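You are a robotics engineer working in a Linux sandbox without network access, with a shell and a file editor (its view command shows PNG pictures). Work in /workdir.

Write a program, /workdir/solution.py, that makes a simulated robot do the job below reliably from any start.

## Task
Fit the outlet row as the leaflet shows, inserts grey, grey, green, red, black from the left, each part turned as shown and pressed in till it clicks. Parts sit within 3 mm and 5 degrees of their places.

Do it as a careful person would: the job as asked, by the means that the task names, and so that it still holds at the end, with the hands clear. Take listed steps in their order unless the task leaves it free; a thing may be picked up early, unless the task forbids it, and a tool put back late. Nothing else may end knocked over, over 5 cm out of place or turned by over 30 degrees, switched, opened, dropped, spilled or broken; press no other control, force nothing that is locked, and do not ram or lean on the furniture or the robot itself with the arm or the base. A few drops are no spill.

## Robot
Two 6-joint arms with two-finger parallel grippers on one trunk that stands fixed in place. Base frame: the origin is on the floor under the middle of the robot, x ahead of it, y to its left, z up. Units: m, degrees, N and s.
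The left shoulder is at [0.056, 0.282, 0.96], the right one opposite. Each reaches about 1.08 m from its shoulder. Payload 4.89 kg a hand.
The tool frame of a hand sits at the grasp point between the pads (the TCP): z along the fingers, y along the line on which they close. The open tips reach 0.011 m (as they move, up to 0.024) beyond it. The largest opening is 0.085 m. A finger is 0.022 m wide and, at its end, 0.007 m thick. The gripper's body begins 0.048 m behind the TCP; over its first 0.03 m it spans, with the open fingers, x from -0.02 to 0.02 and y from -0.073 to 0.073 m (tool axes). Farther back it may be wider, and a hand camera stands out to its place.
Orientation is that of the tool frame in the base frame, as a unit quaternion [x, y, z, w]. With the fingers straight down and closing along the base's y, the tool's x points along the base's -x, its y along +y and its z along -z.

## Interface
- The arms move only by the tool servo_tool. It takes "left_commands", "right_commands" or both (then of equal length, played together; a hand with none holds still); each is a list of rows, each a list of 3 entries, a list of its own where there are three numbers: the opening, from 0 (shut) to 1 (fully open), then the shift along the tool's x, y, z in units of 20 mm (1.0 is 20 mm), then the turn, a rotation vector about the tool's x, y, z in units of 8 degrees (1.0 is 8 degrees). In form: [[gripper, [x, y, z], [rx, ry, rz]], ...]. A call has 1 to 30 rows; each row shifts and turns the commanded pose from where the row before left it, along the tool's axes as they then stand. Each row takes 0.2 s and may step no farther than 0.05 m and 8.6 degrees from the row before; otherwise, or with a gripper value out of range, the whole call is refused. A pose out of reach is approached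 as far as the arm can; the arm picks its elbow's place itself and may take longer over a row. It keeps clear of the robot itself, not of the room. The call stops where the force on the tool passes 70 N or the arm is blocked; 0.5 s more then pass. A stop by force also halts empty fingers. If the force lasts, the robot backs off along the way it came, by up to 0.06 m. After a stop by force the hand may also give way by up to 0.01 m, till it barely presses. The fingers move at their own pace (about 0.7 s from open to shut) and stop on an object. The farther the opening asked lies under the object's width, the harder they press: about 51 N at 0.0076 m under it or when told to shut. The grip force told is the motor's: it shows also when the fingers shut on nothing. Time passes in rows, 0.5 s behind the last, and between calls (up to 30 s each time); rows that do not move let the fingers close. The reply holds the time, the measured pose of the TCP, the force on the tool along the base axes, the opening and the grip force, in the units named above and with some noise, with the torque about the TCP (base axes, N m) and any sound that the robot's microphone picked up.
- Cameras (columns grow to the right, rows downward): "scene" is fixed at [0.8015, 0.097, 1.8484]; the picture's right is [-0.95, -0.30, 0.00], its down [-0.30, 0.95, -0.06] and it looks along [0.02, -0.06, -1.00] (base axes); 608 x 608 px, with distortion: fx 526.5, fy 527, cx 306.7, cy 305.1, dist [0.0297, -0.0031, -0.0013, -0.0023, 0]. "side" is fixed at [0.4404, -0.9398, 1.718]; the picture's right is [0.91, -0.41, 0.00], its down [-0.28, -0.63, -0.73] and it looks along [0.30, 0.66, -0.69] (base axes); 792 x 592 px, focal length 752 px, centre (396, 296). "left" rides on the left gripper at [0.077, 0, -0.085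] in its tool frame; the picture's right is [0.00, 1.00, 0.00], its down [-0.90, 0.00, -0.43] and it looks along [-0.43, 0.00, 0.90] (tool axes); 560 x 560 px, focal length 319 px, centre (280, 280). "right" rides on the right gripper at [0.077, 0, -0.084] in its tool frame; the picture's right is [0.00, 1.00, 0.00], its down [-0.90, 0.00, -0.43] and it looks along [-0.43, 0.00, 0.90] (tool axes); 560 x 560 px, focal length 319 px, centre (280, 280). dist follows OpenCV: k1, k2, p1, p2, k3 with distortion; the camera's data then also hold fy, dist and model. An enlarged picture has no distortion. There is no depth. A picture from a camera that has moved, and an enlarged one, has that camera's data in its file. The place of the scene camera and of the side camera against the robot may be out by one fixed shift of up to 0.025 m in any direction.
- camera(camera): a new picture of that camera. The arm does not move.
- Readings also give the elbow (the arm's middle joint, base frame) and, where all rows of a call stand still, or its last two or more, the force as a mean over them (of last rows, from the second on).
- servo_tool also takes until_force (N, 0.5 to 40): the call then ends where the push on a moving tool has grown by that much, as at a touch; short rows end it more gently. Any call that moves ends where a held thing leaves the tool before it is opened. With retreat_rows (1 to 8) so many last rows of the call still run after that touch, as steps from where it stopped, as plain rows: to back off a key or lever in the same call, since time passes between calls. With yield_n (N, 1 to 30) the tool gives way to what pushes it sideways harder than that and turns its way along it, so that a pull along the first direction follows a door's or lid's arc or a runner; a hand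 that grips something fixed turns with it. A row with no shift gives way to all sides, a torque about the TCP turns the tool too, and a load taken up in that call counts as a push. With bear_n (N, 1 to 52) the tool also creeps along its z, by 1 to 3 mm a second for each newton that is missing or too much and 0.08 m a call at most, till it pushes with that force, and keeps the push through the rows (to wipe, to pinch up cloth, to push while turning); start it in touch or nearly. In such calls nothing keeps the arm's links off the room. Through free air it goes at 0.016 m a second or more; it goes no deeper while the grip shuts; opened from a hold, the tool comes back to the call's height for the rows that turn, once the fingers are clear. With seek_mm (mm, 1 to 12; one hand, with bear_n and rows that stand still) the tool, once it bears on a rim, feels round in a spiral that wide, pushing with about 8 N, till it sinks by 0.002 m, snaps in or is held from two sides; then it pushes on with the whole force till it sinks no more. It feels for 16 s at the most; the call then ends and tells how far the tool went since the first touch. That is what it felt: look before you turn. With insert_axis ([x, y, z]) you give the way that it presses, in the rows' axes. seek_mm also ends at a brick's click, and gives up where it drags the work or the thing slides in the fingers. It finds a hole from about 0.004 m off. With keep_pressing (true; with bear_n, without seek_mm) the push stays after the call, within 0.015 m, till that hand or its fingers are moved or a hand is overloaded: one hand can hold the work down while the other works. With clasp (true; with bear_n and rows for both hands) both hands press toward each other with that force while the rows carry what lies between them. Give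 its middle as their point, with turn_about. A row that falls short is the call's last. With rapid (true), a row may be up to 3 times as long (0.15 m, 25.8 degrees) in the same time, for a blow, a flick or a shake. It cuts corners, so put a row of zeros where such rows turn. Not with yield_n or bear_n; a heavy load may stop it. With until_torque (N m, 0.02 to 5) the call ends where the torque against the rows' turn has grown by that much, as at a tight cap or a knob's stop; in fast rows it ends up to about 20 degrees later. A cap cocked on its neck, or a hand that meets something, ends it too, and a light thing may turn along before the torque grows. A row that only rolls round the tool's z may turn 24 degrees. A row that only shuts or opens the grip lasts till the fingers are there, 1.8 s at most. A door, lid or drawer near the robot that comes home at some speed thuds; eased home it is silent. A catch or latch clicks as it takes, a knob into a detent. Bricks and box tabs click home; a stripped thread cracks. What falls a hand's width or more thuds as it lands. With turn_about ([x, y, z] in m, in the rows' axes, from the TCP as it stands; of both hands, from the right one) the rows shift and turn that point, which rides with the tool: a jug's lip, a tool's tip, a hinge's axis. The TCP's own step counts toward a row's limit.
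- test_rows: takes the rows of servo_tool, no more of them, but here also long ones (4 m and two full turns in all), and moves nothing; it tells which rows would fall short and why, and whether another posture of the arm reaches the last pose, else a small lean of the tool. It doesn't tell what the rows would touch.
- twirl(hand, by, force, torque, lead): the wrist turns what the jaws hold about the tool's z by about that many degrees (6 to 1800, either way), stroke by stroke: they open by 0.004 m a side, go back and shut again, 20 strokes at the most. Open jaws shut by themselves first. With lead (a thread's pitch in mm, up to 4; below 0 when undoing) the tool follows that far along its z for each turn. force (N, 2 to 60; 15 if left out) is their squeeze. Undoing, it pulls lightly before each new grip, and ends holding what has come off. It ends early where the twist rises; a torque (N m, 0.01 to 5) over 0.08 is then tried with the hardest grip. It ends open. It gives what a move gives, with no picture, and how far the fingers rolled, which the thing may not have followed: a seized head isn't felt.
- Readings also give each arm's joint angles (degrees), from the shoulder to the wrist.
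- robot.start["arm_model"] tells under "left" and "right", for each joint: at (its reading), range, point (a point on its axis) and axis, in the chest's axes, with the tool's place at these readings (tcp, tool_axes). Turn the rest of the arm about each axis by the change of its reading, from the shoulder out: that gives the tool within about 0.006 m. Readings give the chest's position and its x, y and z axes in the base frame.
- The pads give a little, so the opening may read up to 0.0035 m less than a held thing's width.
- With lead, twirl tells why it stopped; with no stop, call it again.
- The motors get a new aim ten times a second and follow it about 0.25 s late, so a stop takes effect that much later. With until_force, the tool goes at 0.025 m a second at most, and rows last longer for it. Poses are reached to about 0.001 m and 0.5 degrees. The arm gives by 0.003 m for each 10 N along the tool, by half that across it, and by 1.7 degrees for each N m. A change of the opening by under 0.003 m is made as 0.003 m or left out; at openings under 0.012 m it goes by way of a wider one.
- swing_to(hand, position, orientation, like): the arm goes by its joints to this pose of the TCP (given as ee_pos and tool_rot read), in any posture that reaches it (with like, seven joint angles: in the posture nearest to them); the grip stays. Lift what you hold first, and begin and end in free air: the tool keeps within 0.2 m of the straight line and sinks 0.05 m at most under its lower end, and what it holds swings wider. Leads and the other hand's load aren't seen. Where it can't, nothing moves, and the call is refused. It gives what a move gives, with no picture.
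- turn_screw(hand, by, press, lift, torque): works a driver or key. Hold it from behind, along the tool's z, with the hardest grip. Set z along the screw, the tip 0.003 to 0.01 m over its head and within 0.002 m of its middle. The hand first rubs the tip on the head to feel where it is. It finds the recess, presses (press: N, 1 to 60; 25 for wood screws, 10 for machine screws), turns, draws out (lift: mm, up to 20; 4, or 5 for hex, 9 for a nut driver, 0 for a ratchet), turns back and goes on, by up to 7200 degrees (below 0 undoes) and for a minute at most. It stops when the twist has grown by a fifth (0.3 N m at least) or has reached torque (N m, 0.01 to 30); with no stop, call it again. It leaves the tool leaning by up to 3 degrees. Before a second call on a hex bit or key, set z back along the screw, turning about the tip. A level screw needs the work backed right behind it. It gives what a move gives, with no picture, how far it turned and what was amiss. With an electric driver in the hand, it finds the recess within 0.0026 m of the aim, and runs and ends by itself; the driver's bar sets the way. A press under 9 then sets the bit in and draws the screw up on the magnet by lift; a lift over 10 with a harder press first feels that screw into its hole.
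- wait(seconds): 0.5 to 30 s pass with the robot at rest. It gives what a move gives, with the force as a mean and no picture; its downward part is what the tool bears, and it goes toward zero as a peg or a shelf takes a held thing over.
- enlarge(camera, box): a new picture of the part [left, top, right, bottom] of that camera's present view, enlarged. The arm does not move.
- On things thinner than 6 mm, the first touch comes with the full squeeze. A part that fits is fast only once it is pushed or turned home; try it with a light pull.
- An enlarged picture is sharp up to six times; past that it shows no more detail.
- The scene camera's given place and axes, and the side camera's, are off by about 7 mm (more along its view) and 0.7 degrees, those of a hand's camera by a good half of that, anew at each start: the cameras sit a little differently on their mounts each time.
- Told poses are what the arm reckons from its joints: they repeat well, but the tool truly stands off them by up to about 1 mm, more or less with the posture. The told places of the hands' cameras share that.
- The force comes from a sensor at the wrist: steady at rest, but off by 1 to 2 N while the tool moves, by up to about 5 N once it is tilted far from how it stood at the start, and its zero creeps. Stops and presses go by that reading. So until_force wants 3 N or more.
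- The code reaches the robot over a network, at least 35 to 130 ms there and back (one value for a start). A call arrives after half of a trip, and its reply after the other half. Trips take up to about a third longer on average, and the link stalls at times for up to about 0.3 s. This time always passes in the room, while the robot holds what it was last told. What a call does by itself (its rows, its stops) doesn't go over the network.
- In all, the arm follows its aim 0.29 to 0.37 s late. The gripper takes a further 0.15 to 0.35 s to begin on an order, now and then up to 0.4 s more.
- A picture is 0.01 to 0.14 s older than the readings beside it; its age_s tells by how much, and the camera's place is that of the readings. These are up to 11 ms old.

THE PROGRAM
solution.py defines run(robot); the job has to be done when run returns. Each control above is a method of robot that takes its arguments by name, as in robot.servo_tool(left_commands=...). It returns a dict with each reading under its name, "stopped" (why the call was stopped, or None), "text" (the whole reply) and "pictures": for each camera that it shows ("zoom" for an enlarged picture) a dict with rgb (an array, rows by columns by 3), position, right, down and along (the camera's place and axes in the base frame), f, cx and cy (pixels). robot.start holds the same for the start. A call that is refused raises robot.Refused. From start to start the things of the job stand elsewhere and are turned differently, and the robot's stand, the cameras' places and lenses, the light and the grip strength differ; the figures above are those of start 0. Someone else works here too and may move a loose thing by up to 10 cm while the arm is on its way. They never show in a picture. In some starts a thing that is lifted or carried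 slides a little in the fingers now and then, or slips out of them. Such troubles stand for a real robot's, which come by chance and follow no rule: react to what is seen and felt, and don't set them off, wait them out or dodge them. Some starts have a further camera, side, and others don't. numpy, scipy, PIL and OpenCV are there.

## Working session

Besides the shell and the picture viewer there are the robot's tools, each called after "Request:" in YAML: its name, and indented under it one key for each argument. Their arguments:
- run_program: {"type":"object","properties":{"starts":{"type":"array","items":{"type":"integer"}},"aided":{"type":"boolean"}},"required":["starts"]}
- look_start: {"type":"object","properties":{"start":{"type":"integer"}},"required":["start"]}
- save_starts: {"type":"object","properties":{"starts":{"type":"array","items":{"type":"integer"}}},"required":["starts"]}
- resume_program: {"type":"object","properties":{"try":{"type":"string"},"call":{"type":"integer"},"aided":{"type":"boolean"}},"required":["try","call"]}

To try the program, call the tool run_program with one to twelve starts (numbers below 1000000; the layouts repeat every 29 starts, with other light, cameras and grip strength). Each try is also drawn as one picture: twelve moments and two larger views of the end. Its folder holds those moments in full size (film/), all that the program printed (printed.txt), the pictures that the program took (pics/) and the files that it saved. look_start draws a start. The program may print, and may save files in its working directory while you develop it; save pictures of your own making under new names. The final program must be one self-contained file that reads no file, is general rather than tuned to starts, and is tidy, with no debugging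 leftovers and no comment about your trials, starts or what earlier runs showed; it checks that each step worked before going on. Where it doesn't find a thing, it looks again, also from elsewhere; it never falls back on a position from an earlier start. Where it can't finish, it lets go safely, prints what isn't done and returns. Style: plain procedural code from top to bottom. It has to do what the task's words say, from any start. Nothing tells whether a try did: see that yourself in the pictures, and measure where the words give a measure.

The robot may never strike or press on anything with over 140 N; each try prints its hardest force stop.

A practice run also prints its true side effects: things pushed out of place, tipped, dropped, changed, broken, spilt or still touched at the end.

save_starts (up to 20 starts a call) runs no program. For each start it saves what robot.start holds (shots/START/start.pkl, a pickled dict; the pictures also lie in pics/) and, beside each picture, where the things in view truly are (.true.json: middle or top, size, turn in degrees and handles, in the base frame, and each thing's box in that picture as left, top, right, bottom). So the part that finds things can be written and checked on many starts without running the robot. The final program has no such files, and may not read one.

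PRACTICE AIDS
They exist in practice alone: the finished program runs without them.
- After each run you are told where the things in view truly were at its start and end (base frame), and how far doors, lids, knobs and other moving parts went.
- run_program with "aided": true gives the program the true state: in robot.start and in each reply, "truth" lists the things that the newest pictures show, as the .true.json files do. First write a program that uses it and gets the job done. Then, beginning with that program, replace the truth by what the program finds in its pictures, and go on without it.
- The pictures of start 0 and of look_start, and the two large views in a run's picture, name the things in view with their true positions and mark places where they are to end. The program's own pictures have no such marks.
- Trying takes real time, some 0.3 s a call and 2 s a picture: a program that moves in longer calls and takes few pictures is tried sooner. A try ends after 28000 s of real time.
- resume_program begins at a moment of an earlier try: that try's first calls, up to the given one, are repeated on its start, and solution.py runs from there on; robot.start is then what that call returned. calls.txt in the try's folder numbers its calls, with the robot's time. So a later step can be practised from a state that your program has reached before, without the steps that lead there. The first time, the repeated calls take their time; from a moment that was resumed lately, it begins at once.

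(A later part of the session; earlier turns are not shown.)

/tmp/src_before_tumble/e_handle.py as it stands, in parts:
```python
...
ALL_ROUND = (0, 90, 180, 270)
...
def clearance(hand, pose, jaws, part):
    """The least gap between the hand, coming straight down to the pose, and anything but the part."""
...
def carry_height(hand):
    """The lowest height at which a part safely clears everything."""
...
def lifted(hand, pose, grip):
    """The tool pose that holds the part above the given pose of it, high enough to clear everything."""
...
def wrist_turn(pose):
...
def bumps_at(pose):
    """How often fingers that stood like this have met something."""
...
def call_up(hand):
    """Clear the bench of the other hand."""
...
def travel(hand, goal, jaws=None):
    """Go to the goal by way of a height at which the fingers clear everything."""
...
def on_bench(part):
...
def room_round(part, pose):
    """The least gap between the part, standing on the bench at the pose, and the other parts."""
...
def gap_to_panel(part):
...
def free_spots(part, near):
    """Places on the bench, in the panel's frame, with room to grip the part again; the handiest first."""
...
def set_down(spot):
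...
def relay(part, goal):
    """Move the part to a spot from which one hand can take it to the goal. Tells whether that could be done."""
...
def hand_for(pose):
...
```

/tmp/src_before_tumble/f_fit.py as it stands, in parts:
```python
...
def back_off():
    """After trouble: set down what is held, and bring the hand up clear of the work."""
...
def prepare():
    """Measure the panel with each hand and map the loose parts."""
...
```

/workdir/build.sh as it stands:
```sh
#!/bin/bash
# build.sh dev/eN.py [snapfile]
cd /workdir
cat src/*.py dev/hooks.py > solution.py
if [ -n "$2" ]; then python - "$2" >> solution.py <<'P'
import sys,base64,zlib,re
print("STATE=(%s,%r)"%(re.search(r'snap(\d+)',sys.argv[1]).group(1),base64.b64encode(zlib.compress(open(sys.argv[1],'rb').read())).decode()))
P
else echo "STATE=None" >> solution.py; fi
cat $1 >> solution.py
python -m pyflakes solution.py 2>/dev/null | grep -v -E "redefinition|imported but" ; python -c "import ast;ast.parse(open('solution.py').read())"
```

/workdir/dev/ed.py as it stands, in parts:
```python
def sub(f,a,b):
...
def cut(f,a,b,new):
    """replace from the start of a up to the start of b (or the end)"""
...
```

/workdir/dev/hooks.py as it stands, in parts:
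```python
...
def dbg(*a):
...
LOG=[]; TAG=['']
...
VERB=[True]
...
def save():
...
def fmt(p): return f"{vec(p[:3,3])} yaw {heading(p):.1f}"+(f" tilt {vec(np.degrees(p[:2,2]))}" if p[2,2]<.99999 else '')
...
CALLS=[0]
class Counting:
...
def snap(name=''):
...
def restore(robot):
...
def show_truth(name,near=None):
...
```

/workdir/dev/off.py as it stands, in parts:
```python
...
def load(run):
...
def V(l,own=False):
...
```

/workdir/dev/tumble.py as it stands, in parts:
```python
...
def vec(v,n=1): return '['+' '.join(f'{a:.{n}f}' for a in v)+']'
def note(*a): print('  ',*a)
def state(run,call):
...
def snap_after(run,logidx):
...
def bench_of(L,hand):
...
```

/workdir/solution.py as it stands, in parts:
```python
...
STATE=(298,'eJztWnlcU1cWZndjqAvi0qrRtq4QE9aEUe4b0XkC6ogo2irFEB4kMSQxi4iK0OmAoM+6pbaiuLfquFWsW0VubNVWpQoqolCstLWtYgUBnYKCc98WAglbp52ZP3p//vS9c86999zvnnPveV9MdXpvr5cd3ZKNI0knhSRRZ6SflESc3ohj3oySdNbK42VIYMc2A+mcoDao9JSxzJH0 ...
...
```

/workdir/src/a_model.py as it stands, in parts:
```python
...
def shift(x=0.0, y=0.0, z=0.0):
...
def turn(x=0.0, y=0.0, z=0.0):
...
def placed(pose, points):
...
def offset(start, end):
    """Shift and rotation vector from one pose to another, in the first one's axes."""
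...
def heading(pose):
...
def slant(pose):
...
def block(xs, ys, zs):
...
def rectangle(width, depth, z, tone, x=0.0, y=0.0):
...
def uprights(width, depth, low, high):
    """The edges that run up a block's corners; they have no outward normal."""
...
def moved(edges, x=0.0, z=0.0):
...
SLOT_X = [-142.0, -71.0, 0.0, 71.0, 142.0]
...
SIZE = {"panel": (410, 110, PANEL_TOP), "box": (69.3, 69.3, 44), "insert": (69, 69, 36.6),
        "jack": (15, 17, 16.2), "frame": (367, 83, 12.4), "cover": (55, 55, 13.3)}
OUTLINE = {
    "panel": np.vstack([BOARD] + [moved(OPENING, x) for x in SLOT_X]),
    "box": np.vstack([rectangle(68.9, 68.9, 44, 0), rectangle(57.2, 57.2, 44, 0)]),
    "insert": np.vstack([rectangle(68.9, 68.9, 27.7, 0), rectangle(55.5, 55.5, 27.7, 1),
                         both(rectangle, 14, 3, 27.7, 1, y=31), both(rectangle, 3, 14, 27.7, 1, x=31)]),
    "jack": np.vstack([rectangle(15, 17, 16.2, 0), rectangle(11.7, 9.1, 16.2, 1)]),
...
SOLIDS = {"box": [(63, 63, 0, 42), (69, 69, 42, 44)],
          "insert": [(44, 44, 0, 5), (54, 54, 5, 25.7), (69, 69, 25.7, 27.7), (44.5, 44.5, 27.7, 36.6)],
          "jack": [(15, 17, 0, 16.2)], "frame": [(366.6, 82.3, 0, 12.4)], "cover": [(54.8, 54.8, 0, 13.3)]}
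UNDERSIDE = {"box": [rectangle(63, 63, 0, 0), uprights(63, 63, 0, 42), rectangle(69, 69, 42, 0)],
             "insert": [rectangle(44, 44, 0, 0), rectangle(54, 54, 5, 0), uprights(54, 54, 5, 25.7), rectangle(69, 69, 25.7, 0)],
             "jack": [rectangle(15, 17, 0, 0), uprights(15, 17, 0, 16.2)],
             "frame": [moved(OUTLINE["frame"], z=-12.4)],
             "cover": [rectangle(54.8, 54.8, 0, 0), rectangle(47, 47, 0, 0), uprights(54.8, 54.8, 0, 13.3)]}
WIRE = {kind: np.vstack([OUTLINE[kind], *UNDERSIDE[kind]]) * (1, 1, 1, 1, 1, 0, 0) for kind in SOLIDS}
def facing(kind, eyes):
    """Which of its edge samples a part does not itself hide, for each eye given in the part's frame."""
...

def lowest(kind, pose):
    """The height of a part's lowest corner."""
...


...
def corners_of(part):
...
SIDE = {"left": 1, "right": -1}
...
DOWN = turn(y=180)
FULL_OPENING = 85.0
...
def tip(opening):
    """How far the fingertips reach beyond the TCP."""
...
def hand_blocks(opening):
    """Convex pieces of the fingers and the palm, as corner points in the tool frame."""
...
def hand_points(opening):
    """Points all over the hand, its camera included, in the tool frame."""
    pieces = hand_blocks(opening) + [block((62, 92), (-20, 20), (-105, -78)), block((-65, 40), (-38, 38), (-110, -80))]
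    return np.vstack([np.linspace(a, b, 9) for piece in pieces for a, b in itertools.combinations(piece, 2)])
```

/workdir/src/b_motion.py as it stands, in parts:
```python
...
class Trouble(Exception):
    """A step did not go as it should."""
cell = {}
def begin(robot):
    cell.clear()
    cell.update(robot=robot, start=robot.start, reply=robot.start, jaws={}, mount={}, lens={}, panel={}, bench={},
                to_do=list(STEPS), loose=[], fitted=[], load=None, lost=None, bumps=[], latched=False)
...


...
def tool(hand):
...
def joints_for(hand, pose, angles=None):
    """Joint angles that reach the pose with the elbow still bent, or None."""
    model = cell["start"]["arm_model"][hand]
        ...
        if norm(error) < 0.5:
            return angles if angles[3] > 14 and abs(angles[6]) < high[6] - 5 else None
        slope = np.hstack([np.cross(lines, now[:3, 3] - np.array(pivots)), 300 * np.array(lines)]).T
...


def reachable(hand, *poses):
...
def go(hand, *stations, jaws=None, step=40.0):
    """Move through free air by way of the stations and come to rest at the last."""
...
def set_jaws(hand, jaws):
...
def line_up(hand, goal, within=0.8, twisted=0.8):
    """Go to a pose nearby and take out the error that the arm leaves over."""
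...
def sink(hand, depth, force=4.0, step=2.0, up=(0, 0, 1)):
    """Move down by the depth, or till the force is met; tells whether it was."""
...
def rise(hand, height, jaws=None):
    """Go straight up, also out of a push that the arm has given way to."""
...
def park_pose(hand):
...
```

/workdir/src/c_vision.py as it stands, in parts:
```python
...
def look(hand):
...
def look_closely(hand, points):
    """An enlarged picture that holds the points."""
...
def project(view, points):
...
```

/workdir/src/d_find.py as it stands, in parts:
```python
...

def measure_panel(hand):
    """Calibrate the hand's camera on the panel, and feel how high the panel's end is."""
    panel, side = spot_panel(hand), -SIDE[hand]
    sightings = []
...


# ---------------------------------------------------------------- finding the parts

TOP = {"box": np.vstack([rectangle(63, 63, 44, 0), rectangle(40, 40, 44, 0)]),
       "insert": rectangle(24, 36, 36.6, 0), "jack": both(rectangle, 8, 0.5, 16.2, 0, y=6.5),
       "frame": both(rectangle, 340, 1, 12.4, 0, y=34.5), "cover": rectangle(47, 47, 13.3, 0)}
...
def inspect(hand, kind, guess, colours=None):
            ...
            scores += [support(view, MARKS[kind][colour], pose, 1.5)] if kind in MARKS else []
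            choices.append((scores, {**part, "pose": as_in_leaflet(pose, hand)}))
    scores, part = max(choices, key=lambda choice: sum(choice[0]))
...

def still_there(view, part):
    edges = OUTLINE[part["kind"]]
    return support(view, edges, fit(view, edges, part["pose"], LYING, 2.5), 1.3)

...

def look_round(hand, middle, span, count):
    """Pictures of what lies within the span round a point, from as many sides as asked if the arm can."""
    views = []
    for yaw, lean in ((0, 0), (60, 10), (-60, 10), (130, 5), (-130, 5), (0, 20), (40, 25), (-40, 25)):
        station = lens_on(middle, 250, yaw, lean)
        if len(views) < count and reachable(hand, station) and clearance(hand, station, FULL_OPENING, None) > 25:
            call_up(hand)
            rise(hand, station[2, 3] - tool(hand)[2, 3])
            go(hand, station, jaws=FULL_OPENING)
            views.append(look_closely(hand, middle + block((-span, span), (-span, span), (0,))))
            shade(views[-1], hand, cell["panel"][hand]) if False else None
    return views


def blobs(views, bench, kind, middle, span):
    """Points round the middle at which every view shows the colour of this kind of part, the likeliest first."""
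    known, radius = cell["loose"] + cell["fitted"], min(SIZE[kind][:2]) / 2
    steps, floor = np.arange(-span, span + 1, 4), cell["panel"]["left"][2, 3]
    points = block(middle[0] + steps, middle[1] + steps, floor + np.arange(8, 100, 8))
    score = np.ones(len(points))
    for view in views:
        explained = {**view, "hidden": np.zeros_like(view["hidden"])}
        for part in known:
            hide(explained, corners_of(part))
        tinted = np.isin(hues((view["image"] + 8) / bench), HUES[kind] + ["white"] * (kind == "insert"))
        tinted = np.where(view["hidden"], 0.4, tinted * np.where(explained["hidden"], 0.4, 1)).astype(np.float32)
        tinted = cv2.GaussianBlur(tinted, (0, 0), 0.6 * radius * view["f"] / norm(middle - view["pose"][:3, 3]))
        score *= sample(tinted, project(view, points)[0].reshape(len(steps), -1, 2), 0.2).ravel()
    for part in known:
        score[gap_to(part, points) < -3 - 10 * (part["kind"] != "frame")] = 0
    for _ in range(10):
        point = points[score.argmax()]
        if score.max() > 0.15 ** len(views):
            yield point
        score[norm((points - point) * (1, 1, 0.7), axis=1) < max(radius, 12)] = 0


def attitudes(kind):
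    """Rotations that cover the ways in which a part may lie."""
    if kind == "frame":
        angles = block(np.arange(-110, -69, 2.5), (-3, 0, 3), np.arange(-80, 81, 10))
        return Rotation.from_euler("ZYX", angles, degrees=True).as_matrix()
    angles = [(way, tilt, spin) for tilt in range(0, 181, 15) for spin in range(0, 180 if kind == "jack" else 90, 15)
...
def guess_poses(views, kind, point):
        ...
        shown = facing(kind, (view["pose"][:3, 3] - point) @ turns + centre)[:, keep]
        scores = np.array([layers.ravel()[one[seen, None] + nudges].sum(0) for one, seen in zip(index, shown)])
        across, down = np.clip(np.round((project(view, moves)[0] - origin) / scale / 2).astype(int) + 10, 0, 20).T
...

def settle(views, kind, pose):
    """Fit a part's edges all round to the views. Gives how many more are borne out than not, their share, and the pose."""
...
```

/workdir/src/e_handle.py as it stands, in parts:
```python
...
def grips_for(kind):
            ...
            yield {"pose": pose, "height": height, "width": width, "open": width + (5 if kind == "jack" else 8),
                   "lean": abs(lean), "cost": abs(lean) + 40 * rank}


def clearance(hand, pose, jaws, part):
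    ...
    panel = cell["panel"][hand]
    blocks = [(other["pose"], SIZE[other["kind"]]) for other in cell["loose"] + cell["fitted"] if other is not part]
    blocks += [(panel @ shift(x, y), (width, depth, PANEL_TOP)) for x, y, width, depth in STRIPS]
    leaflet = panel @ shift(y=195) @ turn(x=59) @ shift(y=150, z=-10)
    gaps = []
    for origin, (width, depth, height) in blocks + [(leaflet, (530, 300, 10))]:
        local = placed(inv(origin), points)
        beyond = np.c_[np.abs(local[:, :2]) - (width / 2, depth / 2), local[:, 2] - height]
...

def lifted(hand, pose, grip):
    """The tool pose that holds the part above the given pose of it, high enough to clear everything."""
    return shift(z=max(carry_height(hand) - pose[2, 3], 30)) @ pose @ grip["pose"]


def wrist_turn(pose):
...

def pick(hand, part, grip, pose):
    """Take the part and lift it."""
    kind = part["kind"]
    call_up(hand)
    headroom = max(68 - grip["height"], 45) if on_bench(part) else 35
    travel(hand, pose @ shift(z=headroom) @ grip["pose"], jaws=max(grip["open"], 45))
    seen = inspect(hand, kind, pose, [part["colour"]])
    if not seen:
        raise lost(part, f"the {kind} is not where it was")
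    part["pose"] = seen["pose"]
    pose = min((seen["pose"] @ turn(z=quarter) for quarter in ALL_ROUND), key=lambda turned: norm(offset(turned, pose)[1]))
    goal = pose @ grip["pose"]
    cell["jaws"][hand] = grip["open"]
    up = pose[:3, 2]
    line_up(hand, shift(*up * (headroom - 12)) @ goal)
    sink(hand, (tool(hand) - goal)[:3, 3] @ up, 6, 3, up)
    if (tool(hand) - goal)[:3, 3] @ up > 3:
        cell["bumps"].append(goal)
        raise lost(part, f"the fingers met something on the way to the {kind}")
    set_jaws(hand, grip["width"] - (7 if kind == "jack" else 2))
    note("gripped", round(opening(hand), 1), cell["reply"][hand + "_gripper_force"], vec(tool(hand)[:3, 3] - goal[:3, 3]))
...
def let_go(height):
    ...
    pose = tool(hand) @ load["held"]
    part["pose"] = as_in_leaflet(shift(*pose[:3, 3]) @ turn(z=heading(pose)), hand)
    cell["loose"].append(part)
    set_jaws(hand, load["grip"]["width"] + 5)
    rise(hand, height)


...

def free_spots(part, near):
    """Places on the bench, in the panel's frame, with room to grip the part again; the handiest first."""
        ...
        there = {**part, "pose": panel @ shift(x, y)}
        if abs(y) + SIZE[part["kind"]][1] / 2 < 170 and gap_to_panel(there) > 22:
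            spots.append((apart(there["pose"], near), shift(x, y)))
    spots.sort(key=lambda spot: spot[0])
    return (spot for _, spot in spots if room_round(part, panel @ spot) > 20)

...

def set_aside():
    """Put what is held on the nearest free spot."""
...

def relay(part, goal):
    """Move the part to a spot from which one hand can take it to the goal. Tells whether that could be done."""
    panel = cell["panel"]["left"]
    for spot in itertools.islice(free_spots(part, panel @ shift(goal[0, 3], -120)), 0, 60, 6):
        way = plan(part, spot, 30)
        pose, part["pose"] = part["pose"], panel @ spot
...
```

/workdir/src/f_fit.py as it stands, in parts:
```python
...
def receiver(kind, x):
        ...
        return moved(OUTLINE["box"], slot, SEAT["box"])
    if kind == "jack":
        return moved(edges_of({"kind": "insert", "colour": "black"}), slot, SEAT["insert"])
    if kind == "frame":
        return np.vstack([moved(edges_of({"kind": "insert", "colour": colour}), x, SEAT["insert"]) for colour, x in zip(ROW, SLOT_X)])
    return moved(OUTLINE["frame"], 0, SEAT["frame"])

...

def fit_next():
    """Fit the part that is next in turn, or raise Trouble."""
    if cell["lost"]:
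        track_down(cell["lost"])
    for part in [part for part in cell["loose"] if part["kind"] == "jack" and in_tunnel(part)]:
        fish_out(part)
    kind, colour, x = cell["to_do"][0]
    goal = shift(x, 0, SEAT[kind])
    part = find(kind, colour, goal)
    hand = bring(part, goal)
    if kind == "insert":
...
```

```bash
cd /workdir && python - <<'E'
exec(open('dev/ed.py').read())
sub('a','(54, 54, 5, 25.7), (69','(49.6, 49.6, 5, 25.7), (69')
sub('a','''rectangle(54, 54, 5, 0), uprights(54, 54, 5, 25.7), rectangle(69, 69, 25.7, 0)],''','''rectangle(49.6, 49.6, 5, 0), uprights(49.6, 49.6, 5, 25.7),
                        rectangle(69, 69, 25.7, 0), rectangle(44.5, 44.5, 36.6, 0)],''')
sub('a','''"cover": [rectangle(54.8, 54.8, 0, 0), rectangle(47, 47, 0, 0),''','''"cover": [rectangle(54.8, 54.8, 0, 0), HOLLOW,''')
sub('a','''UNDERSIDE = {''','''HOLLOW = rectangle(47, 47, 0, 1)
UNDERSIDE = {''')
sub('a','''def lowest(kind, pose):''','''def middle_of(kind, pose):
    return placed(pose, (0, 0, SIZE[kind][2] / 2))


def tipped(part):
    return slant(part["pose"]) > 35 and part["kind"] != "frame"


def lowest(kind, pose):''')
sub('a','''    pieces = hand_blocks(opening) + [block((62, 92), (-20, 20), (-105, -78)), block((-65, 40), (-38, 38), (-110, -80))]
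''','''    pieces = hand_blocks(opening) + [block((62, 92), (-20, 20), (-105, -78)), block((-65, 40), (-38, 38), (-110, -80)),
                                     block((-42, 42), (-42, 42), (-285, -110))]
''')
sub('a','''its camera included''','''its camera and wrist included''')
sub('b','''            return angles if angles[3] > 14 and abs(angles[6]) < high[6] - 5 else None''','''            sound = angles[3] > 14 and abs(angles[6]) < high[6] - 5 and pivots[4][2] > pose[2, 3] + 95
            return angles if sound else None''')
sub('b','''with the elbow still bent, or None''','''with the elbow still bent and the forearm well above the tool, or None''')
sub('b','''bench={},''','''bench={}, leaflet={},''')

sub('d','''

# ---------------------------------------------------------------- finding the parts
''','''

LEAFLET = shift(y=195) @ turn(x=59)


def measure_leaflet(hand):
    """See how far the leaflet that stands behind the work reaches out on this hand's side."""
    go(hand, shift(780, SIDE[hand] * 205, 1000) @ DOWN)
    view, face, widths = look(hand), cell["panel"][hand] @ LEAFLET, np.arange(105, 306, 5)
    strips = [block(-SIDE[hand] * (width + np.arange(-4, 5, 2)), range(10, 130, 5), (0,)) for width in widths]
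    whiteness = np.array([colour_at(view, placed(face, strip))[2] for strip in strips])
    fall = np.nan_to_num(whiteness[:-2] / whiteness[2:])
    cell["leaflet"][hand] = widths[fall.argmax() + 2] if fall.max() > 1.25 else widths[-1]
    note("leaflet", hand, cell["leaflet"][hand], round(fall.max(), 2), round(np.sort(fall)[-4], 2))


# ---------------------------------------------------------------- finding the parts
''')
sub('d','''            choices.append((scores,''','''            if kind == "jack":
                scores.append(support(view, OUTLINE[kind][OUTLINE[kind][:, 5] == 1], pose, 1.5))
            if kind == "cover":
                scores.append(1 - support(view, moved(HOLLOW, z=SIZE[kind][2]), pose, 1.5))
            choices.append((scores,''')
sub('d','''def still_there(view, part):
    edges = OUTLINE[part["kind"]]
    return support(''','''def still_there(view, part):
    edges = OUTLINE[part["kind"]]
    return 1 if tipped(part) else support(''')
cut('d','def look_round(','def attitudes(','''def look_round(hand, middle, span, count):
    """Pictures of what lies within the span round a point, from as many sides as asked if the arm can."""
    views = []
    sides = [(0, 0), (60, 10), (-60, 10), (0, 20), (40, 25), (-40, 25)]
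    for yaw, lean in [(130, 5), (-130, 5)][:max(count - 3, 0)] + sides:
        station = lens_on(middle, 250, yaw, lean)
        if len(views) < count and reachable(hand, station) and clearance(hand, station, FULL_OPENING, None) > 25:
            views.append(station)
    for index, station in enumerate(sorted(views, key=lambda pose: -abs(heading(pose @ DOWN) + 1))):
        call_up(hand)
        rise(hand, station[2, 3] - tool(hand)[2, 3])
        go(hand, station, jaws=FULL_OPENING)
        views[index] = look_closely(hand, middle + block((-span, span), (-span, span), (0,)))
    return views


def blobs(views, bench, kind, middle, span):
    """Points round the middle at which every view shows a patch of this kind of part's colour, the likeliest first."""
    known, radius = cell["loose"] + cell["fitted"], min(SIZE[kind][:2]) / 2
    steps, floor = np.arange(-span, span + 1, 4), cell["panel"]["left"][2, 3]
    points = block(middle[0] + steps, middle[1] + steps, floor + np.arange(8, 100, 8))
    score = np.ones(len(points))
    for view in views:
        explained = {**view, "hidden": np.zeros_like(view["hidden"])}
        for part in known:
            hide(explained, corners_of(part))
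        tinted = np.isin(hues((view["image"] + 8) / bench), HUES[kind] + ["white"] * (kind == "insert"))
        tinted = np.where(view["hidden"], 0.2, tinted * np.where(explained["hidden"], 0.4, 1)).astype(np.float32)
        size = radius * view["f"] / norm(middle - view["pose"][:3, 3])
        patches = np.maximum(cv2.GaussianBlur(tinted, (0, 0), 0.6 * size) - 0.8 * cv2.GaussianBlur(tinted, (0, 0), 1.8 * size), 0.02)
        score *= sample(patches, project(view, points)[0].reshape(len(steps), -1, 2), 0.1).ravel()
    for part in known:
        score[gap_to(part, points) < -3 - 10 * (part["kind"] != "frame")] = 0
    for _ in range(10):
        point = points[score.argmax()]
        if score.max() > 0.06 ** len(views):
            yield point
        score[norm((points - point) * (1, 1, 0.7), axis=1) < max(radius, 12)] = 0


''')
sub('d','''layers.ravel()[one[seen, None] + nudges]''','''layers.ravel()[np.unique(one[seen])[:, None] + nudges]''')
sub('d','''        scores = np.array([layers''','''        shown &= norm(along, axis=2) * grid > 0.4 * scale
        scores = np.array([layers''')
cut('d','def settle(',None,'''def wire_in(view, kind, pose):
    """The edge samples of a part that the view should show, thinned out where they fall on one another."""
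    edges = WIRE[kind][facing(kind, placed(inv(pose), view["pose"][:3, 3]))]
    pixels, depth = project(view, placed(pose, edges[:, :3]))
    return edges[np.unique(np.round(pixels * depth.mean() / view["f"] / 2.5), axis=0, return_index=True)[1]]


def settle(views, kind, pose):
    """Fit a part's edges all round to the views. Gives by how many the edges borne out lead, their share, and the pose."""
    for reach in (SIZE[kind][1] / 14, 1.0):
        pairs = [(view, wire_in(view, kind, pose)) for view in views]
        pose = fit(*pairs[0], pose, (10,) * 6, reach, *pairs[1:])
    hits = count = 0
    for view, edges in pairs:
        gaps, seen, found = trace(view, edges, pose, 2 * grain(view, pose))[2:]
        hits, count = hits + (found & (np.abs(gaps) < 1.3 * grain(view, pose))).sum(), count + seen.sum()
    return hits - 0.45 * count, hits / max(count, 0.6 * sum(len(edges) for _, edges in pairs)), pose


def place_in_space(hand, kind, middle, span, count):
    """The pose of a part not yet known that lies within the span round the middle, any way up, or None."""
    views = look_round(hand, middle, max(span, SIZE[kind][0] / 2 + 15), count)
    best, floor = (0, 0, None), cell["panel"][hand][2, 3]
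    known = [part["pose"][:3, 3] for part in cell["loose"] + cell["fitted"] if part["kind"] == kind]
    for point in blobs(views, cell["bench"][hand], kind, middle, span) if span else [middle]:
        if best[1] < 0.7 and len(views) > 1:
            fits = [settle(views, kind, guess) for guess in guess_poses(views, kind, point)]
            fits = [one for one in fits if lowest(kind, one[2]) > floor - 4 and all(norm(one[2][:3, 3] - other) > 11 for other in known)]
            best = max([best] + fits, key=lambda one: one[0])
            note("blob", vec(point), [(round(one[0]), round(float(one[1]), 2), round(slant(one[2]))) for one in sorted(fits, key=lambda one: -one[0])[:5]])
    note("placed", kind, best[2] is not None and (vec(middle_of(kind, best[2])), round(slant(best[2])), round(lowest(kind, best[2]), 1)))
    return best[2] if best[1] > (0.5 if span else 0.58) else None


def track_down(part):
    """Find a lost part again. It may have been moved on the bench, or have fallen and lie any way up."""
    kind, name, panel = part["kind"], (part["kind"], part["colour"]), cell["panel"]["left"]
    middle = np.r_[middle_of(kind, part["pose"])[:2], panel[2, 3] + 30]
    for spot in [middle] + [middle + turn(z=way)[:3, 0] * 130 for way in range(0, 360, 60)]:
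        if missing()[name] and abs(placed(inv(panel), spot)[1]) < 200:
            hand = hand_at_work() if abs(spot[1]) < 100 else hand_for(shift(*spot))
            pose = place_in_space(hand, kind, spot, 120, 3)
            if pose is not None:
                pose = place_in_space(hand, kind, middle_of(kind, pose), 0, 5)
            if pose is not None:
                found = {**part, "pose": pose}
                found = found if tipped(found) else inspect(hand, kind, pose, [part["colour"]])
                cell["loose"] += [found] if found else []
            scan(hand)
    search([name], shift(*middle))
    if missing()[name]:
        raise Trouble(f"the {kind} was not found again")
    cell["lost"] = None
''')

sub('e','''                   "lean": abs(lean), "cost": abs(lean) + 40 * rank}
''','''                   "lean": abs(lean), "cost": abs(lean) + 40 * rank, "rest": np.eye(4)}


# Where the pads may take a part that has tipped over: the height above its underside, and its widths there.
WAISTS = {"box": [(43.0, 69.3, 69.3), (12.0, 63.0, 63.0)], "insert": [(26.7, 69.0, 69.0)],
          "jack": [(8.1, 17.0, 15.0)], "cover": [(6.6, 55.0, 55.0)]}
# The slants at which it may then be let go, and what each costs: from up to 30 degrees it falls upright.
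SLANTS = {0: 0, 15: 6, 30: 20, 90: 200, 95: 210, 180: 400}


def rolling_grips(part):
    """Grips in which the hand can roll a part about the line on which the fingers close; rest is its pose then."""
    kind, pose = part["kind"], part["pose"]
    body, reach = corners_of({**part, "pose": np.eye(4)}), 0.3 * SIZE[kind][0]
    for (height, *widths), quarter, angle in itertools.product(WAISTS[kind], ALL_ROUND, range(-180, 180, 5)):
        width, attitude = widths[quarter % 180 // 90], turn(z=quarter) @ turn(y=-angle) @ DOWN
        lean = slant(pose @ attitude @ DOWN)
        if lean > 51 or wrist_turn(pose @ attitude) > 140 or (width < SIZE[kind][0] - 3 and abs(angle) < 80):
            continue
        for slope, sign in itertools.product(SLANTS, (1, -1)):
            end_lean = abs((angle - sign * slope + 180) % 360 - 180)
            rest = turn(y=sign * slope) @ turn(z=-quarter) @ shift(z=-SIZE[kind][2] / 2)
            rest = shift(z=-lowest(kind, rest)) @ rest
            for aside, depth in itertools.product((0, reach, -reach), (9, 6, 3, 0, -2) if end_lean <= 50 else ()):
                grip = turn(z=quarter) @ shift(aside, 0, height) @ turn(y=-angle) @ DOWN @ shift(z=depth - tip(width))
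                tips = block((-11, 11), (-width / 2, width / 2), (tip(width),))
                if (placed(inv(grip), body)[:, 2].min() > -44 and placed(rest @ grip, tips)[:, 2].min() > 1.4
                        and placed(pose @ grip, tips)[:, 2].min() > cell["panel"]["left"][2, 3] + 1.4):
                    yield {"pose": grip, "height": 0, "width": width, "open": SIZE[kind][1] + 8, "rest": rest,
                           "cost": SLANTS[slope] + max(lean, end_lean) + 0.2 * (lean + end_lean) - 1.5 * depth + 0.5 * abs(aside)}
''')
sub('e','''    leaflet = panel @ shift(y=195) @ turn(x=59) @ shift(y=150, z=-10)
    gaps = []
    for origin, (width, depth, height) in blocks + [(leaflet, (530, 300, 10))]:
''','''    left, right = (cell["leaflet"][side] for side in SIDE)
    leaflet = panel @ LEAFLET @ shift((right - left) / 2, 150, -10)
    gaps = [points[points[:, 2].argmin(), 2] - panel[2, 3] - 8 if placed(inv(pose), points[points[:, 2].argmin()])[2] < -40 else 100]
    for origin, (width, depth, height) in blocks + [(leaflet, (left + right, 300, 10))]:
''')
sub('e','''    blocks = [(other["pose"], SIZE[other["kind"]]) for other in cell["loose"] + cell["fitted"] if other is not part]
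''','''    blocks = [(other["pose"], SIZE[other["kind"]]) if not tipped(other) else
              (shift(*middle_of(other["kind"], other["pose"])), np.multiply(SIZE[other["kind"]][1], (1.3, 1.3, 0.6)))
              for other in cell["loose"] + cell["fitted"] if other is not part]
''')
sub('e','''def lifted(hand, pose, grip):
    """The tool pose that holds the part above the given pose of it, high enough to clear everything."""
    return shift(z=max(carry_height(hand) - pose[2, 3], 30)) @ pose @ grip["pose"]
''','''def lifted(hand, pose, grip):
    """The tool pose that holds the part above the given pose of it, high enough to clear everything."""
    sag = 55 if "rolls" in grip else 0
    return shift(z=max(carry_height(hand) + sag - pose[2, 3], 30)) @ pose @ grip["pose"]
''')
sub('e','''"rest": rest,
''','''"rest": rest, "rolls": True,
''')
cut('e','def pick(','    sink(hand, (tool(hand) - goal)','''def pick(hand, part, grip, pose):
    """Take the part and lift it."""
    kind, closing = part["kind"], (pose @ grip["pose"])[:3, 1]
    up = (0, 0, 1) - closing * closing[2]
    up /= norm(up)
    call_up(hand)
    headroom = max(68 - grip["height"], 45) if on_bench(part) or "rolls" in grip else 35
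    travel(hand, shift(*up * headroom) @ pose @ grip["pose"], jaws=max(grip["open"], 45))
    if "rolls" not in grip:
        seen = inspect(hand, kind, pose, [part["colour"]])
        if not seen:
            raise lost(part, f"the {kind} is not where it was")
        part["pose"] = seen["pose"]
        pose = min((seen["pose"] @ turn(z=quarter) for quarter in ALL_ROUND), key=lambda turned: norm(offset(turned, pose)[1]))
    goal = pose @ grip["pose"]
    cell["jaws"][hand] = grip["open"]
    line_up(hand, shift(*up * (headroom - 12)) @ goal)
''')
sub('e','''(7 if kind == "jack" else 2))''','''(7 if kind == "jack" else 3.5))''')
sub('e','''    set_jaws(hand, load["grip"]["width"] + 5)
    rise(hand, height)
''','''    set_jaws(hand, load["grip"]["open"] if "rolls" in load["grip"] else load["grip"]["width"] + 5)
    rise(hand, height)
''')
sub('e','''    part["pose"] = as_in_leaflet(shift(*pose[:3, 3]) @ turn(z=heading(pose)), hand)
    cell["loose"].append(part)
''','''    if "rolls" in load["grip"]:
        cell["lost"] = {**part, "pose": pose}
    else:
        part["pose"] = as_in_leaflet(shift(*pose[:3, 3]) @ turn(z=heading(pose)), hand)
        cell["loose"].append(part)
''')
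sub('e','''def free_spots(part, near):''','''def free_spots(part, near, room=20):''')
sub('e','''gap_to_panel(there) > 22:''','''gap_to_panel(there) > room + 2:''')
sub('e','''room_round(part, panel @ spot) > 20)''','''room_round(part, panel @ spot) > room)''')
cut('e','def set_aside(','def relay(','''def way_down(hand, part, grip, spots):
    """The first of the spots, with a turn, at which the part can be set down in this grip, or None."""
    for quarter, spot in itertools.product((0, 90, -90, 180) if "rolls" in grip else (0, 90)[:1 + (part["kind"] != "frame")], spots):
        spot = spot @ turn(z=quarter) @ grip["rest"]
        pose = cell["panel"][hand] @ spot
        if (wrist_turn(pose @ grip["pose"]) < 140 and reachable(hand, lifted(hand, pose, grip), pose @ grip["pose"])
                and clearance(hand, pose @ grip["pose"], grip["open"], part) > 5):
            return spot
    return None


def set_aside():
    """Put what is held on the nearest free spot."""
    hand, part, grip = (cell["load"][key] for key in ("hand", "part", "grip"))
    spot = way_down(hand, part, grip, list(free_spots(part, tool(hand))))
    if spot is None:
        raise Trouble(f"there is no room to set the {part['kind']} down")
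    set_down(spot)


def roll(part):
    """Take a part that has tipped over and set it down on a roomy spot, upright or nearer to it."""
    pose = part["pose"]
    near = shift(780, np.clip(pose[1, 3], -330, 330))
    spots = [spot for room in (50, 35, 22) for spot in itertools.islice(free_spots(part, near, room), 0, 40, 8)]
    hands = sorted(SIDE, key=lambda hand: -SIDE[hand] * pose[1, 3])[:1 if abs(pose[1, 3]) > 200 else 2]
    for grip in sorted(rolling_grips(part), key=lambda grip: grip["cost"] + 100 * bumps_at(pose @ grip["pose"])):
        start = pose @ grip["pose"]
        for hand in hands:
            if clearance(hand, start, grip["open"], part) > 2 and reachable(hand, start, lifted(hand, pose, grip)):
                spot = way_down(hand, part, grip, spots)
                if spot is not None:
                    note("roll", hand, round(slant(pose)), "->", round(slant(spot)), fmt(start @ DOWN), "->", fmt(cell["panel"][hand] @ spot @ grip["pose"] @ DOWN))
                    pick(hand, part, grip, pose)
                    return set_down(spot)
    raise Trouble(f"the {part['kind']} has tipped over and cannot be got at")


''')
sub('e','''    for spot in itertools.islice(free_spots(part, panel @ shift(goal[0, 3], -120)), 0, 60, 6):
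        way''','''    spots = list(itertools.islice(free_spots(part, panel @ shift(goal[0, 3], -120)), 0, 60, 6))
    for spot in spots + [spot @ turn(z=90) for spot in spots if part["kind"] != "frame"]:
        way''')
sub('f','''    if cell["lost"]:
        track_down(cell["lost"])
''','''    for _ in range(6):
        if cell["lost"]:
            track_down(cell["lost"])
        for part in [part for part in cell["loose"] if tipped(part)][:1]:
            roll(part)
    if cell["lost"]:
        raise Trouble(f"the {cell['lost']['kind']} does not come upright")
''')
sub('f','''        measure_panel(hand)
''','''        measure_panel(hand)
        measure_leaflet(hand)
''')
E
cat > /tmp/l6.py <<'E'
exec(open('dev/tumble.py').read())
ims=[]
for r,idx in (('032_start111',(78,79,80)),('032_start115',(72,73,74)),('032_start116',(86,87,88)),('030_start102',(96,97,98)),('030_start103',(45,46,47))):
    L=load('runs/'+r); state(r,snap_after(r,idx[0])); part=cell['lost']; hand=L[idx[0]]['cam']
    cell['bench'][hand]=bench_of(L,hand); views=[V(L[i],True) for i in idx]; t=time.time()
    cell['leaflet']={'left':230,'right':230}
    look_round=lambda *a: views
    mid=np.r_[part['pose'][:2,3],765]
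    p=place_in_space(hand,part['kind'],mid,140,3)
    print(r,part['kind'],vec(mid),round(time.time()-t,1)); t=time.time()
    part['pose']=p; cell['loose'].append(part)
    pick=set_down=lambda *a: None
    if tipped(part):
        try: roll(part)
        except Trouble as e: print(e)
    print(round(time.time()-t,1))
E
python /tmp/l6.py
```

```text
   blob [1004.4 166.1 803.5] [(38, 0.48, 127), (22, 0.42, 126), (15, 0.39, 114), (14, 0.43, 121), (-10, 0.32, 112)]
   blob [1028.4 154.1 771.5] [(54, 0.57, 127), (54, 0.55, 127), (53, 0.56, 127), (39, 0.47, 66), (14, 0.38, 69)]
   blob [976.4 178.1 827.5] [(3, 0.38, 126), (-8, 0.21, 98), (-14, 0.22, 111), (-16, 0.16, 162), (-17, 0.21, 90)]
   blob [1028.4 190.1 779.5] [(59, 0.57, 127), (54, 0.55, 127), (16, 0.4, 71), (11, 0.39, 69), (4, 0.35, 70)]
   blob [844.4 346.1 763.5] [(190, 0.88, 65), (189, 0.89, 65), (188, 0.88, 65), (187, 0.88, 65), (185, 0.87, 65)]
   placed insert ('[845.9 335.1 767.2]', 65, np.float64(738.9))
032_start111 insert [888.4 226.1 765.0] 6.0
   roll left 65 -> 15 [834.95 334.34 778.21] yaw 4.36 tilt [-23.86  -1.43] -> [790.59 312.8  778.42] yaw -90.06 tilt [ -0.03 -24.21]
1.1
   blob [598.0 403.4 796.1] [(-21, 0.21, 143), (-21, 0.25, 157), (-22, 0.22, 153), (-22, 0.21, 151), (-24, 0.26, 177)]
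   blob [594.0 431.4 764.1] [(-26, 0.22, 147), (-27, 0.23, 158)]
   blob [594.0 375.4 764.1] [(-22, 0.24, 152), (-61, 0.26, 99)]
   blob [594.0 339.4 748.1] []
   blob [762.0 451.4 796.1] [(145, 0.82, 65), (143, 0.81, 65), (140, 0.81, 65), (140, 0.82, 65), (139, 0.81, 65)]
   placed insert ('[776.5 447.0 768.3]', 65, np.float64(740.2))
032_start115 insert [718.0 407.4 765.0] 5.8
   roll left 65 -> 15 [787.43 445.59 779.42] yaw -7.41 tilt [23.6  -2.91] -> [779.08 331.36 779.02] yaw -89.91 tilt [-0.04 24.21]
0.9
   blob [725.6 -176.2 747.5] [(175, 0.93, 180), (175, 0.93, 180), (175, 0.93, 180), (174, 0.93, 180), (173, 0.93, 180)]
   placed cover ('[727.6 -177.7 746.1]', 180, np.float64(739.2))
032_start116 cover [737.6 -184.2 765.0] 0.9
   roll right 180 -> 95 [ 715.39 -173.2   764.52] yaw -20.62 tilt [-31.14  11.57] -> [ 680.01 -181.8   782.04] yaw -90.12 tilt [ -0.09 -43.89]
1.1
   blob [804.2 -108.7 803.9] [(32, 0.78, 99), (31, 0.84, 170), (30, 0.81, 163), (29, 0.7, 77), (29, 0.75, 87)]
   placed jack ('[804.5 -110.2 806.3]', 99, np.float64(797.4))
030_start102 jack [820.2 -152.7 765.0] 0.8
   roll right 99 -> 30 [804.75 -96.56 833.78] yaw 84.52 tilt [ 0.77 27.94] -> [700.06 -99.02 773.62] yaw -89.94 tilt [-0.04 36.83]
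3.3
   blob [937.7 206.2 780.1] [(114, 0.73, 14), (108, 0.72, 14), (63, 0.67, 166), (61, 0.6, 15), (61, 0.6, 15)]
   placed box ('[939.6 204.0 771.6]', 14, np.float64(740.6))
030_start103 box [817.7 142.2 765.0] 1.2
0.0
```

```bash
cd /workdir && python - <<'E'
exec(open('dev/ed.py').read())
sub('d','''    steps, floor = np.arange(-span, span + 1, 4), cell["panel"]["left"][2, 3]
    points = block(middle[0] + steps, middle[1] + steps, floor + np.arange(8, 100, 8))
    score = np.ones(len(points))
''','''    steps, panel = np.arange(-span, span + 1, 4), cell["panel"]["left"]
    points = block(middle[0] + steps, middle[1] + steps, panel[2, 3] + np.arange(8, 100, 8))
    score = np.where(placed(inv(panel), points)[:, 1] > -195, 1.0, 0)
''')
sub('d','''            hide(explained, corners_of(part))
''','''            hide(explained, corners_of(part))
        hide(explained, placed(panel @ LEAFLET, block((-cell["leaflet"]["left"], cell["leaflet"]["right"]), (0, 150), (0,))))
''')
sub('d','''            fits = [one for one in fits if lowest''','''            if kind == "frame":
                fits = [settle(views, kind, max(fits, key=lambda one: one[0])[2] @ shift(x)) for x in SLOT_X]
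            fits = [one for one in fits if lowest''')
sub('f','''def fit_next():
    """Fit the part that is next in turn, or raise Trouble."""
    for _ in range(6):
        if cell["lost"]:
            track_down(cell["lost"])
        for part in [part for part in cell["loose"] if tipped(part)][:1]:
            roll(part)
    if cell["lost"]:
        raise Trouble(f"the {cell['lost']['kind']} does not come upright")
''','''def recover():
    """Find a part that was lost, and roll it upright if it has tipped over."""
    for _ in range(6):
        if cell["lost"]:
            track_down(cell["lost"])
        fallen = [part for part in cell["loose"] if tipped(part)]
        if not fallen:
            return
        roll(fallen[0])
    raise Trouble(f"the {fallen[0]['kind']} does not come upright")


def fit_next():
    """Fit the part that is next in turn, or raise Trouble."""
    recover()
''')
E
cat > dev/m_tumble.py <<'E'
import random
RNG=random.Random()
_pis=place_in_space
def place_in_space(hand,kind,middle,span,count):
    dbg('  views from',len(LOG)); r=_pis(hand,kind,middle,span,count)
    if not span: show_truth({'box':'flush'}.get(kind,kind),shift(*middle))
    return r
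def upset(part,want):
    keep=dict(SLANTS); SLANTS.clear(); SLANTS.update(want)
    try: roll(part)
    finally: SLANTS.clear(); SLANTS.update(keep)
def attempt(f):
    for i in range(4):
        try: f(); return True
        except Trouble as t:
            dbg('TROUBLE',CALLS[0],len(LOG),t)
            for _ in range(3):
                try: back_off(); break
                except Trouble as t: dbg('TROUBLE2',t)
            snap('retry')
    return False
def run(robot):
    robot=Counting(robot); VERB[0]=False
    try:
        if STATE: restore(robot)
        else: begin(robot); TAG[0]='prep'; prepare()
        attempt(recover)
        for kind in RNG.sample(['box','insert','jack','cover'],4)[:N]:
            part=RNG.choice([p for p in cell['loose'] if p['kind']==kind and gap_to_panel(p)>10 and p['pose'][0,3]<900])
            name=(kind,part['colour']); dbg('=====',name,fmt(part['pose'])); snap('upset')
            if not attempt(lambda: upset(part,{90:0,85:5})): continue
            if RNG.random()<0.7:
                if attempt(lambda: track_down(cell['lost'])):
                    attempt(lambda: [upset(p,{180:0,165:5,150:20}) for p in cell['loose'] if tipped(p)])
            snap('recover'); dbg('RESULT',attempt(recover))
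            if cell['lost'] or any(tipped(p) for p in cell['loose']): break
        for h in SIDE: travel(h,park_pose(h))
    except Trouble as t:
        dbg('FATAL',t)
    finally:
        save()
N=4
E
./build.sh dev/m_tumble.py
```

```text
(no output)
```

Request:
run_program:
  starts: [1,2]
  aided: true

```text
start 1: the program ran to its end; ended at 1003 s after 426 calls; force stops 0; side effects: none; picture: runs/034_start1/film.png
truly, at the start (base frame, m): flush box middle [0.925, 0.272, 0.762], turned -86.0 degrees; flush box middle [0.678, 0.101, 0.762], turned -95.0 degrees; flush box middle [0.701, 0.003, 0.762], turned -97.0 degrees; flush box middle [0.688, -0.114, 0.762], turned -96.0 degrees; flush box middle [0.948, -0.258, 0.762], turned -70.0 degrees; power insert middle [0.723, 0.255, 0.758], turned -27.0 degrees; power insert middle [0.863, 0.371, 0.758], turned -98.0 degrees; charger insert middle [0.825, 0.28, 0.758], turned -94.0 degrees; aerial insert middle [0.966, 0.4, 0.761], turned 27.0 degrees; data insert middle [0.707, 0.422, 0.758], turned -87.0 degrees; network jack middle [0.671, -0.185, 0.748], turned -104.0 degrees; network jack middle [0.732, -0.22, 0.748], turned -108.0 degrees; five-way frame middle [0.939, -0.009, 0.746], turned -88.0 degrees; power cover middle [0.696, -0.416, 0.747], turned -83.0 degrees; power cover middle [0.82, -0.248, 0.747], turned -14.0 degrees; charger cover middle [0.722, -0.282, 0.747], turned -87.0 degrees
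truly, at the end (base frame, m): flush box middle [0.925, 0.272, 0.762], turned -86.0 degrees; flush box middle [0.678, 0.101, 0.762], turned -95.0 degrees; flush box middle [0.701, 0.003, 0.762], turned -97.0 degrees; flush box middle [0.692, -0.106, 0.762], turned -90.0 degrees; flush box middle [0.948, -0.258, 0.762], turned -70.0 degrees; power insert middle [0.723, 0.255, 0.758], turned -27.0 degrees; power insert middle [0.864, 0.372, 0.759], turned -100.0 degrees; charger insert middle [0.828, 0.315, 0.759], turned 81.0 degrees; aerial insert middle [0.966, 0.4, 0.761], turned 27.0 degrees; data insert middle [0.707, 0.422, 0.758], turned -87.0 degrees; network jack middle [0.671, -0.185, 0.748], turned -104.0 degrees; network jack middle [0.76, -0.356, 0.748], turned -90.0 degrees; five-way frame middle [0.939, -0.009, 0.746], turned -88.0 degrees; power cover middle [0.696, -0.416, 0.747], turned -83.0 degrees; power cover middle [0.82, -0.248, 0.747], turned -14.0 degrees; charger cover middle [0.722, -0.282, 0.747], turned -87.0 degrees

start 2: the program ran to its end; ended at 1470 s after 641 calls; force stops 0; side effects: none; picture: runs/034_start2/film.png
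truly, at the start (base frame, m): flush box middle [0.943, 0.245, 0.762], turned -94.0 degrees; flush box middle [0.696, 0.148, 0.762], turned -82.0 degrees; flush box middle [0.682, 0.03, 0.762], turned -79.0 degrees; flush box middle [0.678, -0.081, 0.762], turned -74.0 degrees; flush box middle [0.942, -0.272, 0.762], turned -85.0 degrees; power insert middle [0.73, 0.252, 0.758], turned 7.0 degrees; power insert middle [0.835, 0.4, 0.758], turned -87.0 degrees; charger insert middle [0.825, 0.262, 0.758], turned -93.0 degrees; aerial insert middle [0.951, 0.36, 0.761], turned -25.0 degrees; data insert middle [0.707, 0.379, 0.758], turned -83.0 degrees; network jack middle [0.811, -0.24, 0.748], turned -112.0 degrees; network jack middle [0.707, -0.164, 0.748], turned -99.0 degrees; five-way frame middle [0.955, -0.011, 0.746], turned -90.0 degrees; power cover middle [0.736, -0.442, 0.747], turned -118.0 degrees; power cover middle [0.81, -0.307, 0.747], turned -19.0 degrees; charger cover middle [0.724, -0.295, 0.747], turned -81.0 degrees
truly, at the end (base frame, m): flush box middle [0.943, 0.245, 0.762], turned -94.0 degrees; flush box middle [0.696, 0.148, 0.762], turned -82.0 degrees; flush box middle [0.705, 0.029, 0.762], turned -179.0 degrees; flush box middle [0.678, -0.081, 0.762], turned -74.0 degrees; flush box middle [0.942, -0.272, 0.762], turned -85.0 degrees; power insert middle [0.743, 0.269, 0.759], turned -90.0 degrees; power insert middle [0.835, 0.4, 0.758], turned -87.0 degrees; charger insert middle [0.856, 0.257, 0.759], turned -94.0 degrees; aerial insert middle [0.951, 0.36, 0.761], turned -25.0 degrees; data insert middle [0.707, 0.379, 0.758], turned -83.0 degrees; network jack middle [0.811, -0.24, 0.748], turned -112.0 degrees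; network jack middle [0.78, -0.37, 0.748], turned 90.0 degrees; five-way frame middle [0.955, -0.011, 0.746], turned -90.0 degrees; power cover middle [0.736, -0.442, 0.747], turned -118.0 degrees; power cover middle [0.689, -0.194, 0.747], turned -91.0 degrees; charger cover middle [0.724, -0.295, 0.747], turned -81.0 degrees
```

```bash
cd /workdir; grep -v -E "SNAP|views from|blob|gripped|inspect" runs/034_start1/dbg.txt | cut -c1-200 | sed 's/np.float64//g'
```

```text
  leaflet left 180 1.8 1.07
  leaflet right 255 2.56 1.05
===== ('insert', 'green') [826.5 280.2 740.2] yaw -94.3
  roll left 0 -> 90 [824.5 253.7 772.7] yaw 85.7 tilt [-3.1 -40.4] -> [831.3 256.6 801.2] yaw -90.3 tilt [-0.2 -40.5]
  set down [0.6 0.9 1.0]
  placed insert ('[828.2 315.5 759.4]', 2, (740.1))
  placed insert ('[828.0 315.6 759.3]', 2, (740.2))
  TRUE charger insert [0.828, 0.315, 0.759] 81.0 2 [0.739, 0.779]
RESULT True
===== ('box', None) [687.5 -112.4 740.2] yaw -96.4
  roll right 0 -> 90 [693.1 -113.0 789.0] yaw -6.4 tilt [40.3 -4.5] -> [663.5 -105.4 779.8] yaw -0.1 tilt [-40.5 0.1]
  set down [0.2 0.0 -0.3]
  placed box ('[692.1 -105.9 772.0]', 86, (738.8))
  placed box ('[692.2 -106.0 772.0]', 86, (738.9))
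  TRUE flush box [0.692, -0.106, 0.773] -90.0 85 [0.736, 0.809]
  roll right 86 -> 165 [708.3 -106.1 778.7] yaw -0.3 tilt [36.4 -0.1] -> [686.7 -105.4 786.8] yaw -0.1 tilt [-36.8 0.1]
  set down [-0.2 -0.7 0.8]
  placed box ('[690.6 -106.0 761.9]', 4, (737.6))
  placed box ('[692.3 -105.8 761.8]', 1, (738.9))
  placed box ('[692.7 -106.2 761.2]', 1, (738.7))
  TRUE flush box [0.692, -0.106, 0.762] -90.0 180 [0.74, 0.784]
  placed box ('[690.1 -112.6 768.8]', 17, (737.2))
RESULT True
===== ('cover', 'grey') [696.0 -416.1 739.6] yaw -83.4
TROUBLE 177 76 the cover has tipped over and cannot be got at
TROUBLE 177 76 the cover has tipped over and cannot be got at
TROUBLE 177 76 the cover has tipped over and cannot be got at
TROUBLE 177 76 the cover has tipped over and cannot be got at
===== ('jack', None) [732.2 -220.0 739.6] yaw -107.7
  roll right 0 -> 85 [727.1 -236.2 767.9] yaw -107.7 tilt [-11.2 -35.1] -> [781.3 -330.5 766.4] yaw -0.1 tilt [-40.5 0.1]
  set down [0.9 0.4 0.3]
  placed jack ('[799.6 -330.4 746.6]', 92, (738.6))
  placed jack ('[799.7 -330.3 746.5]', 91, (738.8))
  TRUE network jack [0.8, -0.33, 0.747] 0.0 90 [0.74, 0.755]
  roll right 91 -> 150 [810.0 -330.4 769.7] yaw -0.7 tilt [27.8 -0.1] -> [849.9 -331.1 771.1] yaw -90.1 tilt [0.0 28.6]
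  set down [-0.4 -0.6 0.3]
  placed jack ('[849.6 -337.9 747.0]', 92, (737.9))
  placed jack ('[849.7 -338.4 745.8]', 180, (737.6))
  TRUE network jack [0.85, -0.345, 0.751] 91.0 149 [0.74, 0.762]
  roll right 180 -> 180 [849.6 -338.6 767.1] yaw -89.6 tilt [-0.2 -0.3] -> [799.9 -330.6 769.1] yaw -90.1
  set down [-0.2 -0.3 -1.9]
  placed jack ('[799.9 -330.7 746.5]', 89, (737.2))
  placed jack ('[800.1 -330.9 745.7]', 179, (737.4))
  TRUE network jack [0.8, -0.33, 0.748] 90.0 180 [0.74, 0.757]
  roll right 179 -> 180 [799.8 -331.0 767.0] yaw -90.8 tilt [-0.8 -0.3] -> [799.9 -330.6 769.1] yaw -90.1
  set down [1.0 -0.4 -1.6]
  placed jack ('[801.1 -331.0 746.8]', 92, (737.5))
  placed jack ('[801.5 -331.1 746.2]', 178, (737.6))
  TRUE network jack [0.801, -0.331, 0.748] 90.0 180 [0.74, 0.756]
  roll right 178 -> 180 [800.8 -330.6 767.5] yaw -90.9 tilt [-1.8 1.4] -> [799.9 -330.6 769.1] yaw -90.1
  set down [0.9 -0.3 -1.2]
  placed jack ('[800.9 -330.4 746.7]', 91, (737.7))
  placed jack ('[801.1 -330.9 745.7]', 179, (737.5))
  TRUE network jack [0.801, -0.33, 0.749] 90.0 178 [0.74, 0.757]
  roll right 179 -> 180 [801.1 -330.7 767.1] yaw -90.5 tilt [0.0 0.6] -> [799.9 -330.6 769.1] yaw -90.1
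  set down [0.2 -0.2 -2.1]
  placed jack ('[800.3 -330.3 747.1]', 93, (737.8))
  placed jack ('[800.5 -330.3 746.2]', 90, (738.7))
  TRUE network jack [0.8, -0.33, 0.748] 90.0 180 [0.74, 0.757]
  roll right 90 -> 15 [800.4 -342.5 768.3] yaw -90.3 tilt [-0.4 -32.6] -> [779.9 -357.4 766.9] yaw -90.1 tilt [0.1 36.8]
  set down [0.8 0.0 -1.0]
  placed jack ('[781.0 -373.5 746.5]', 88, (738.5))
  placed jack ('[780.9 -373.5 746.6]', 89, (738.9))
  TRUE network jack [0.781, -0.373, 0.747] -90.0 90 [0.74, 0.755]
  roll right 89 -> 15 [780.7 -386.9 767.7] yaw -90.4 tilt [-0.7 -36.1] -> [759.9 -343.9 768.0] yaw -90.1 tilt [0.1 32.9]
  set down [-0.1 -0.1 0.8]
TROUBLE 400 143 the jack does not come upright
  placed jack ('[760.4 -355.7 748.0]', 3, (739.3))
  placed jack ('[760.2 -355.7 747.9]', 1, (739.6))
  TRUE network jack [0.76, -0.356, 0.748] -90.0 0 [0.74, 0.757]
RESULT True
```

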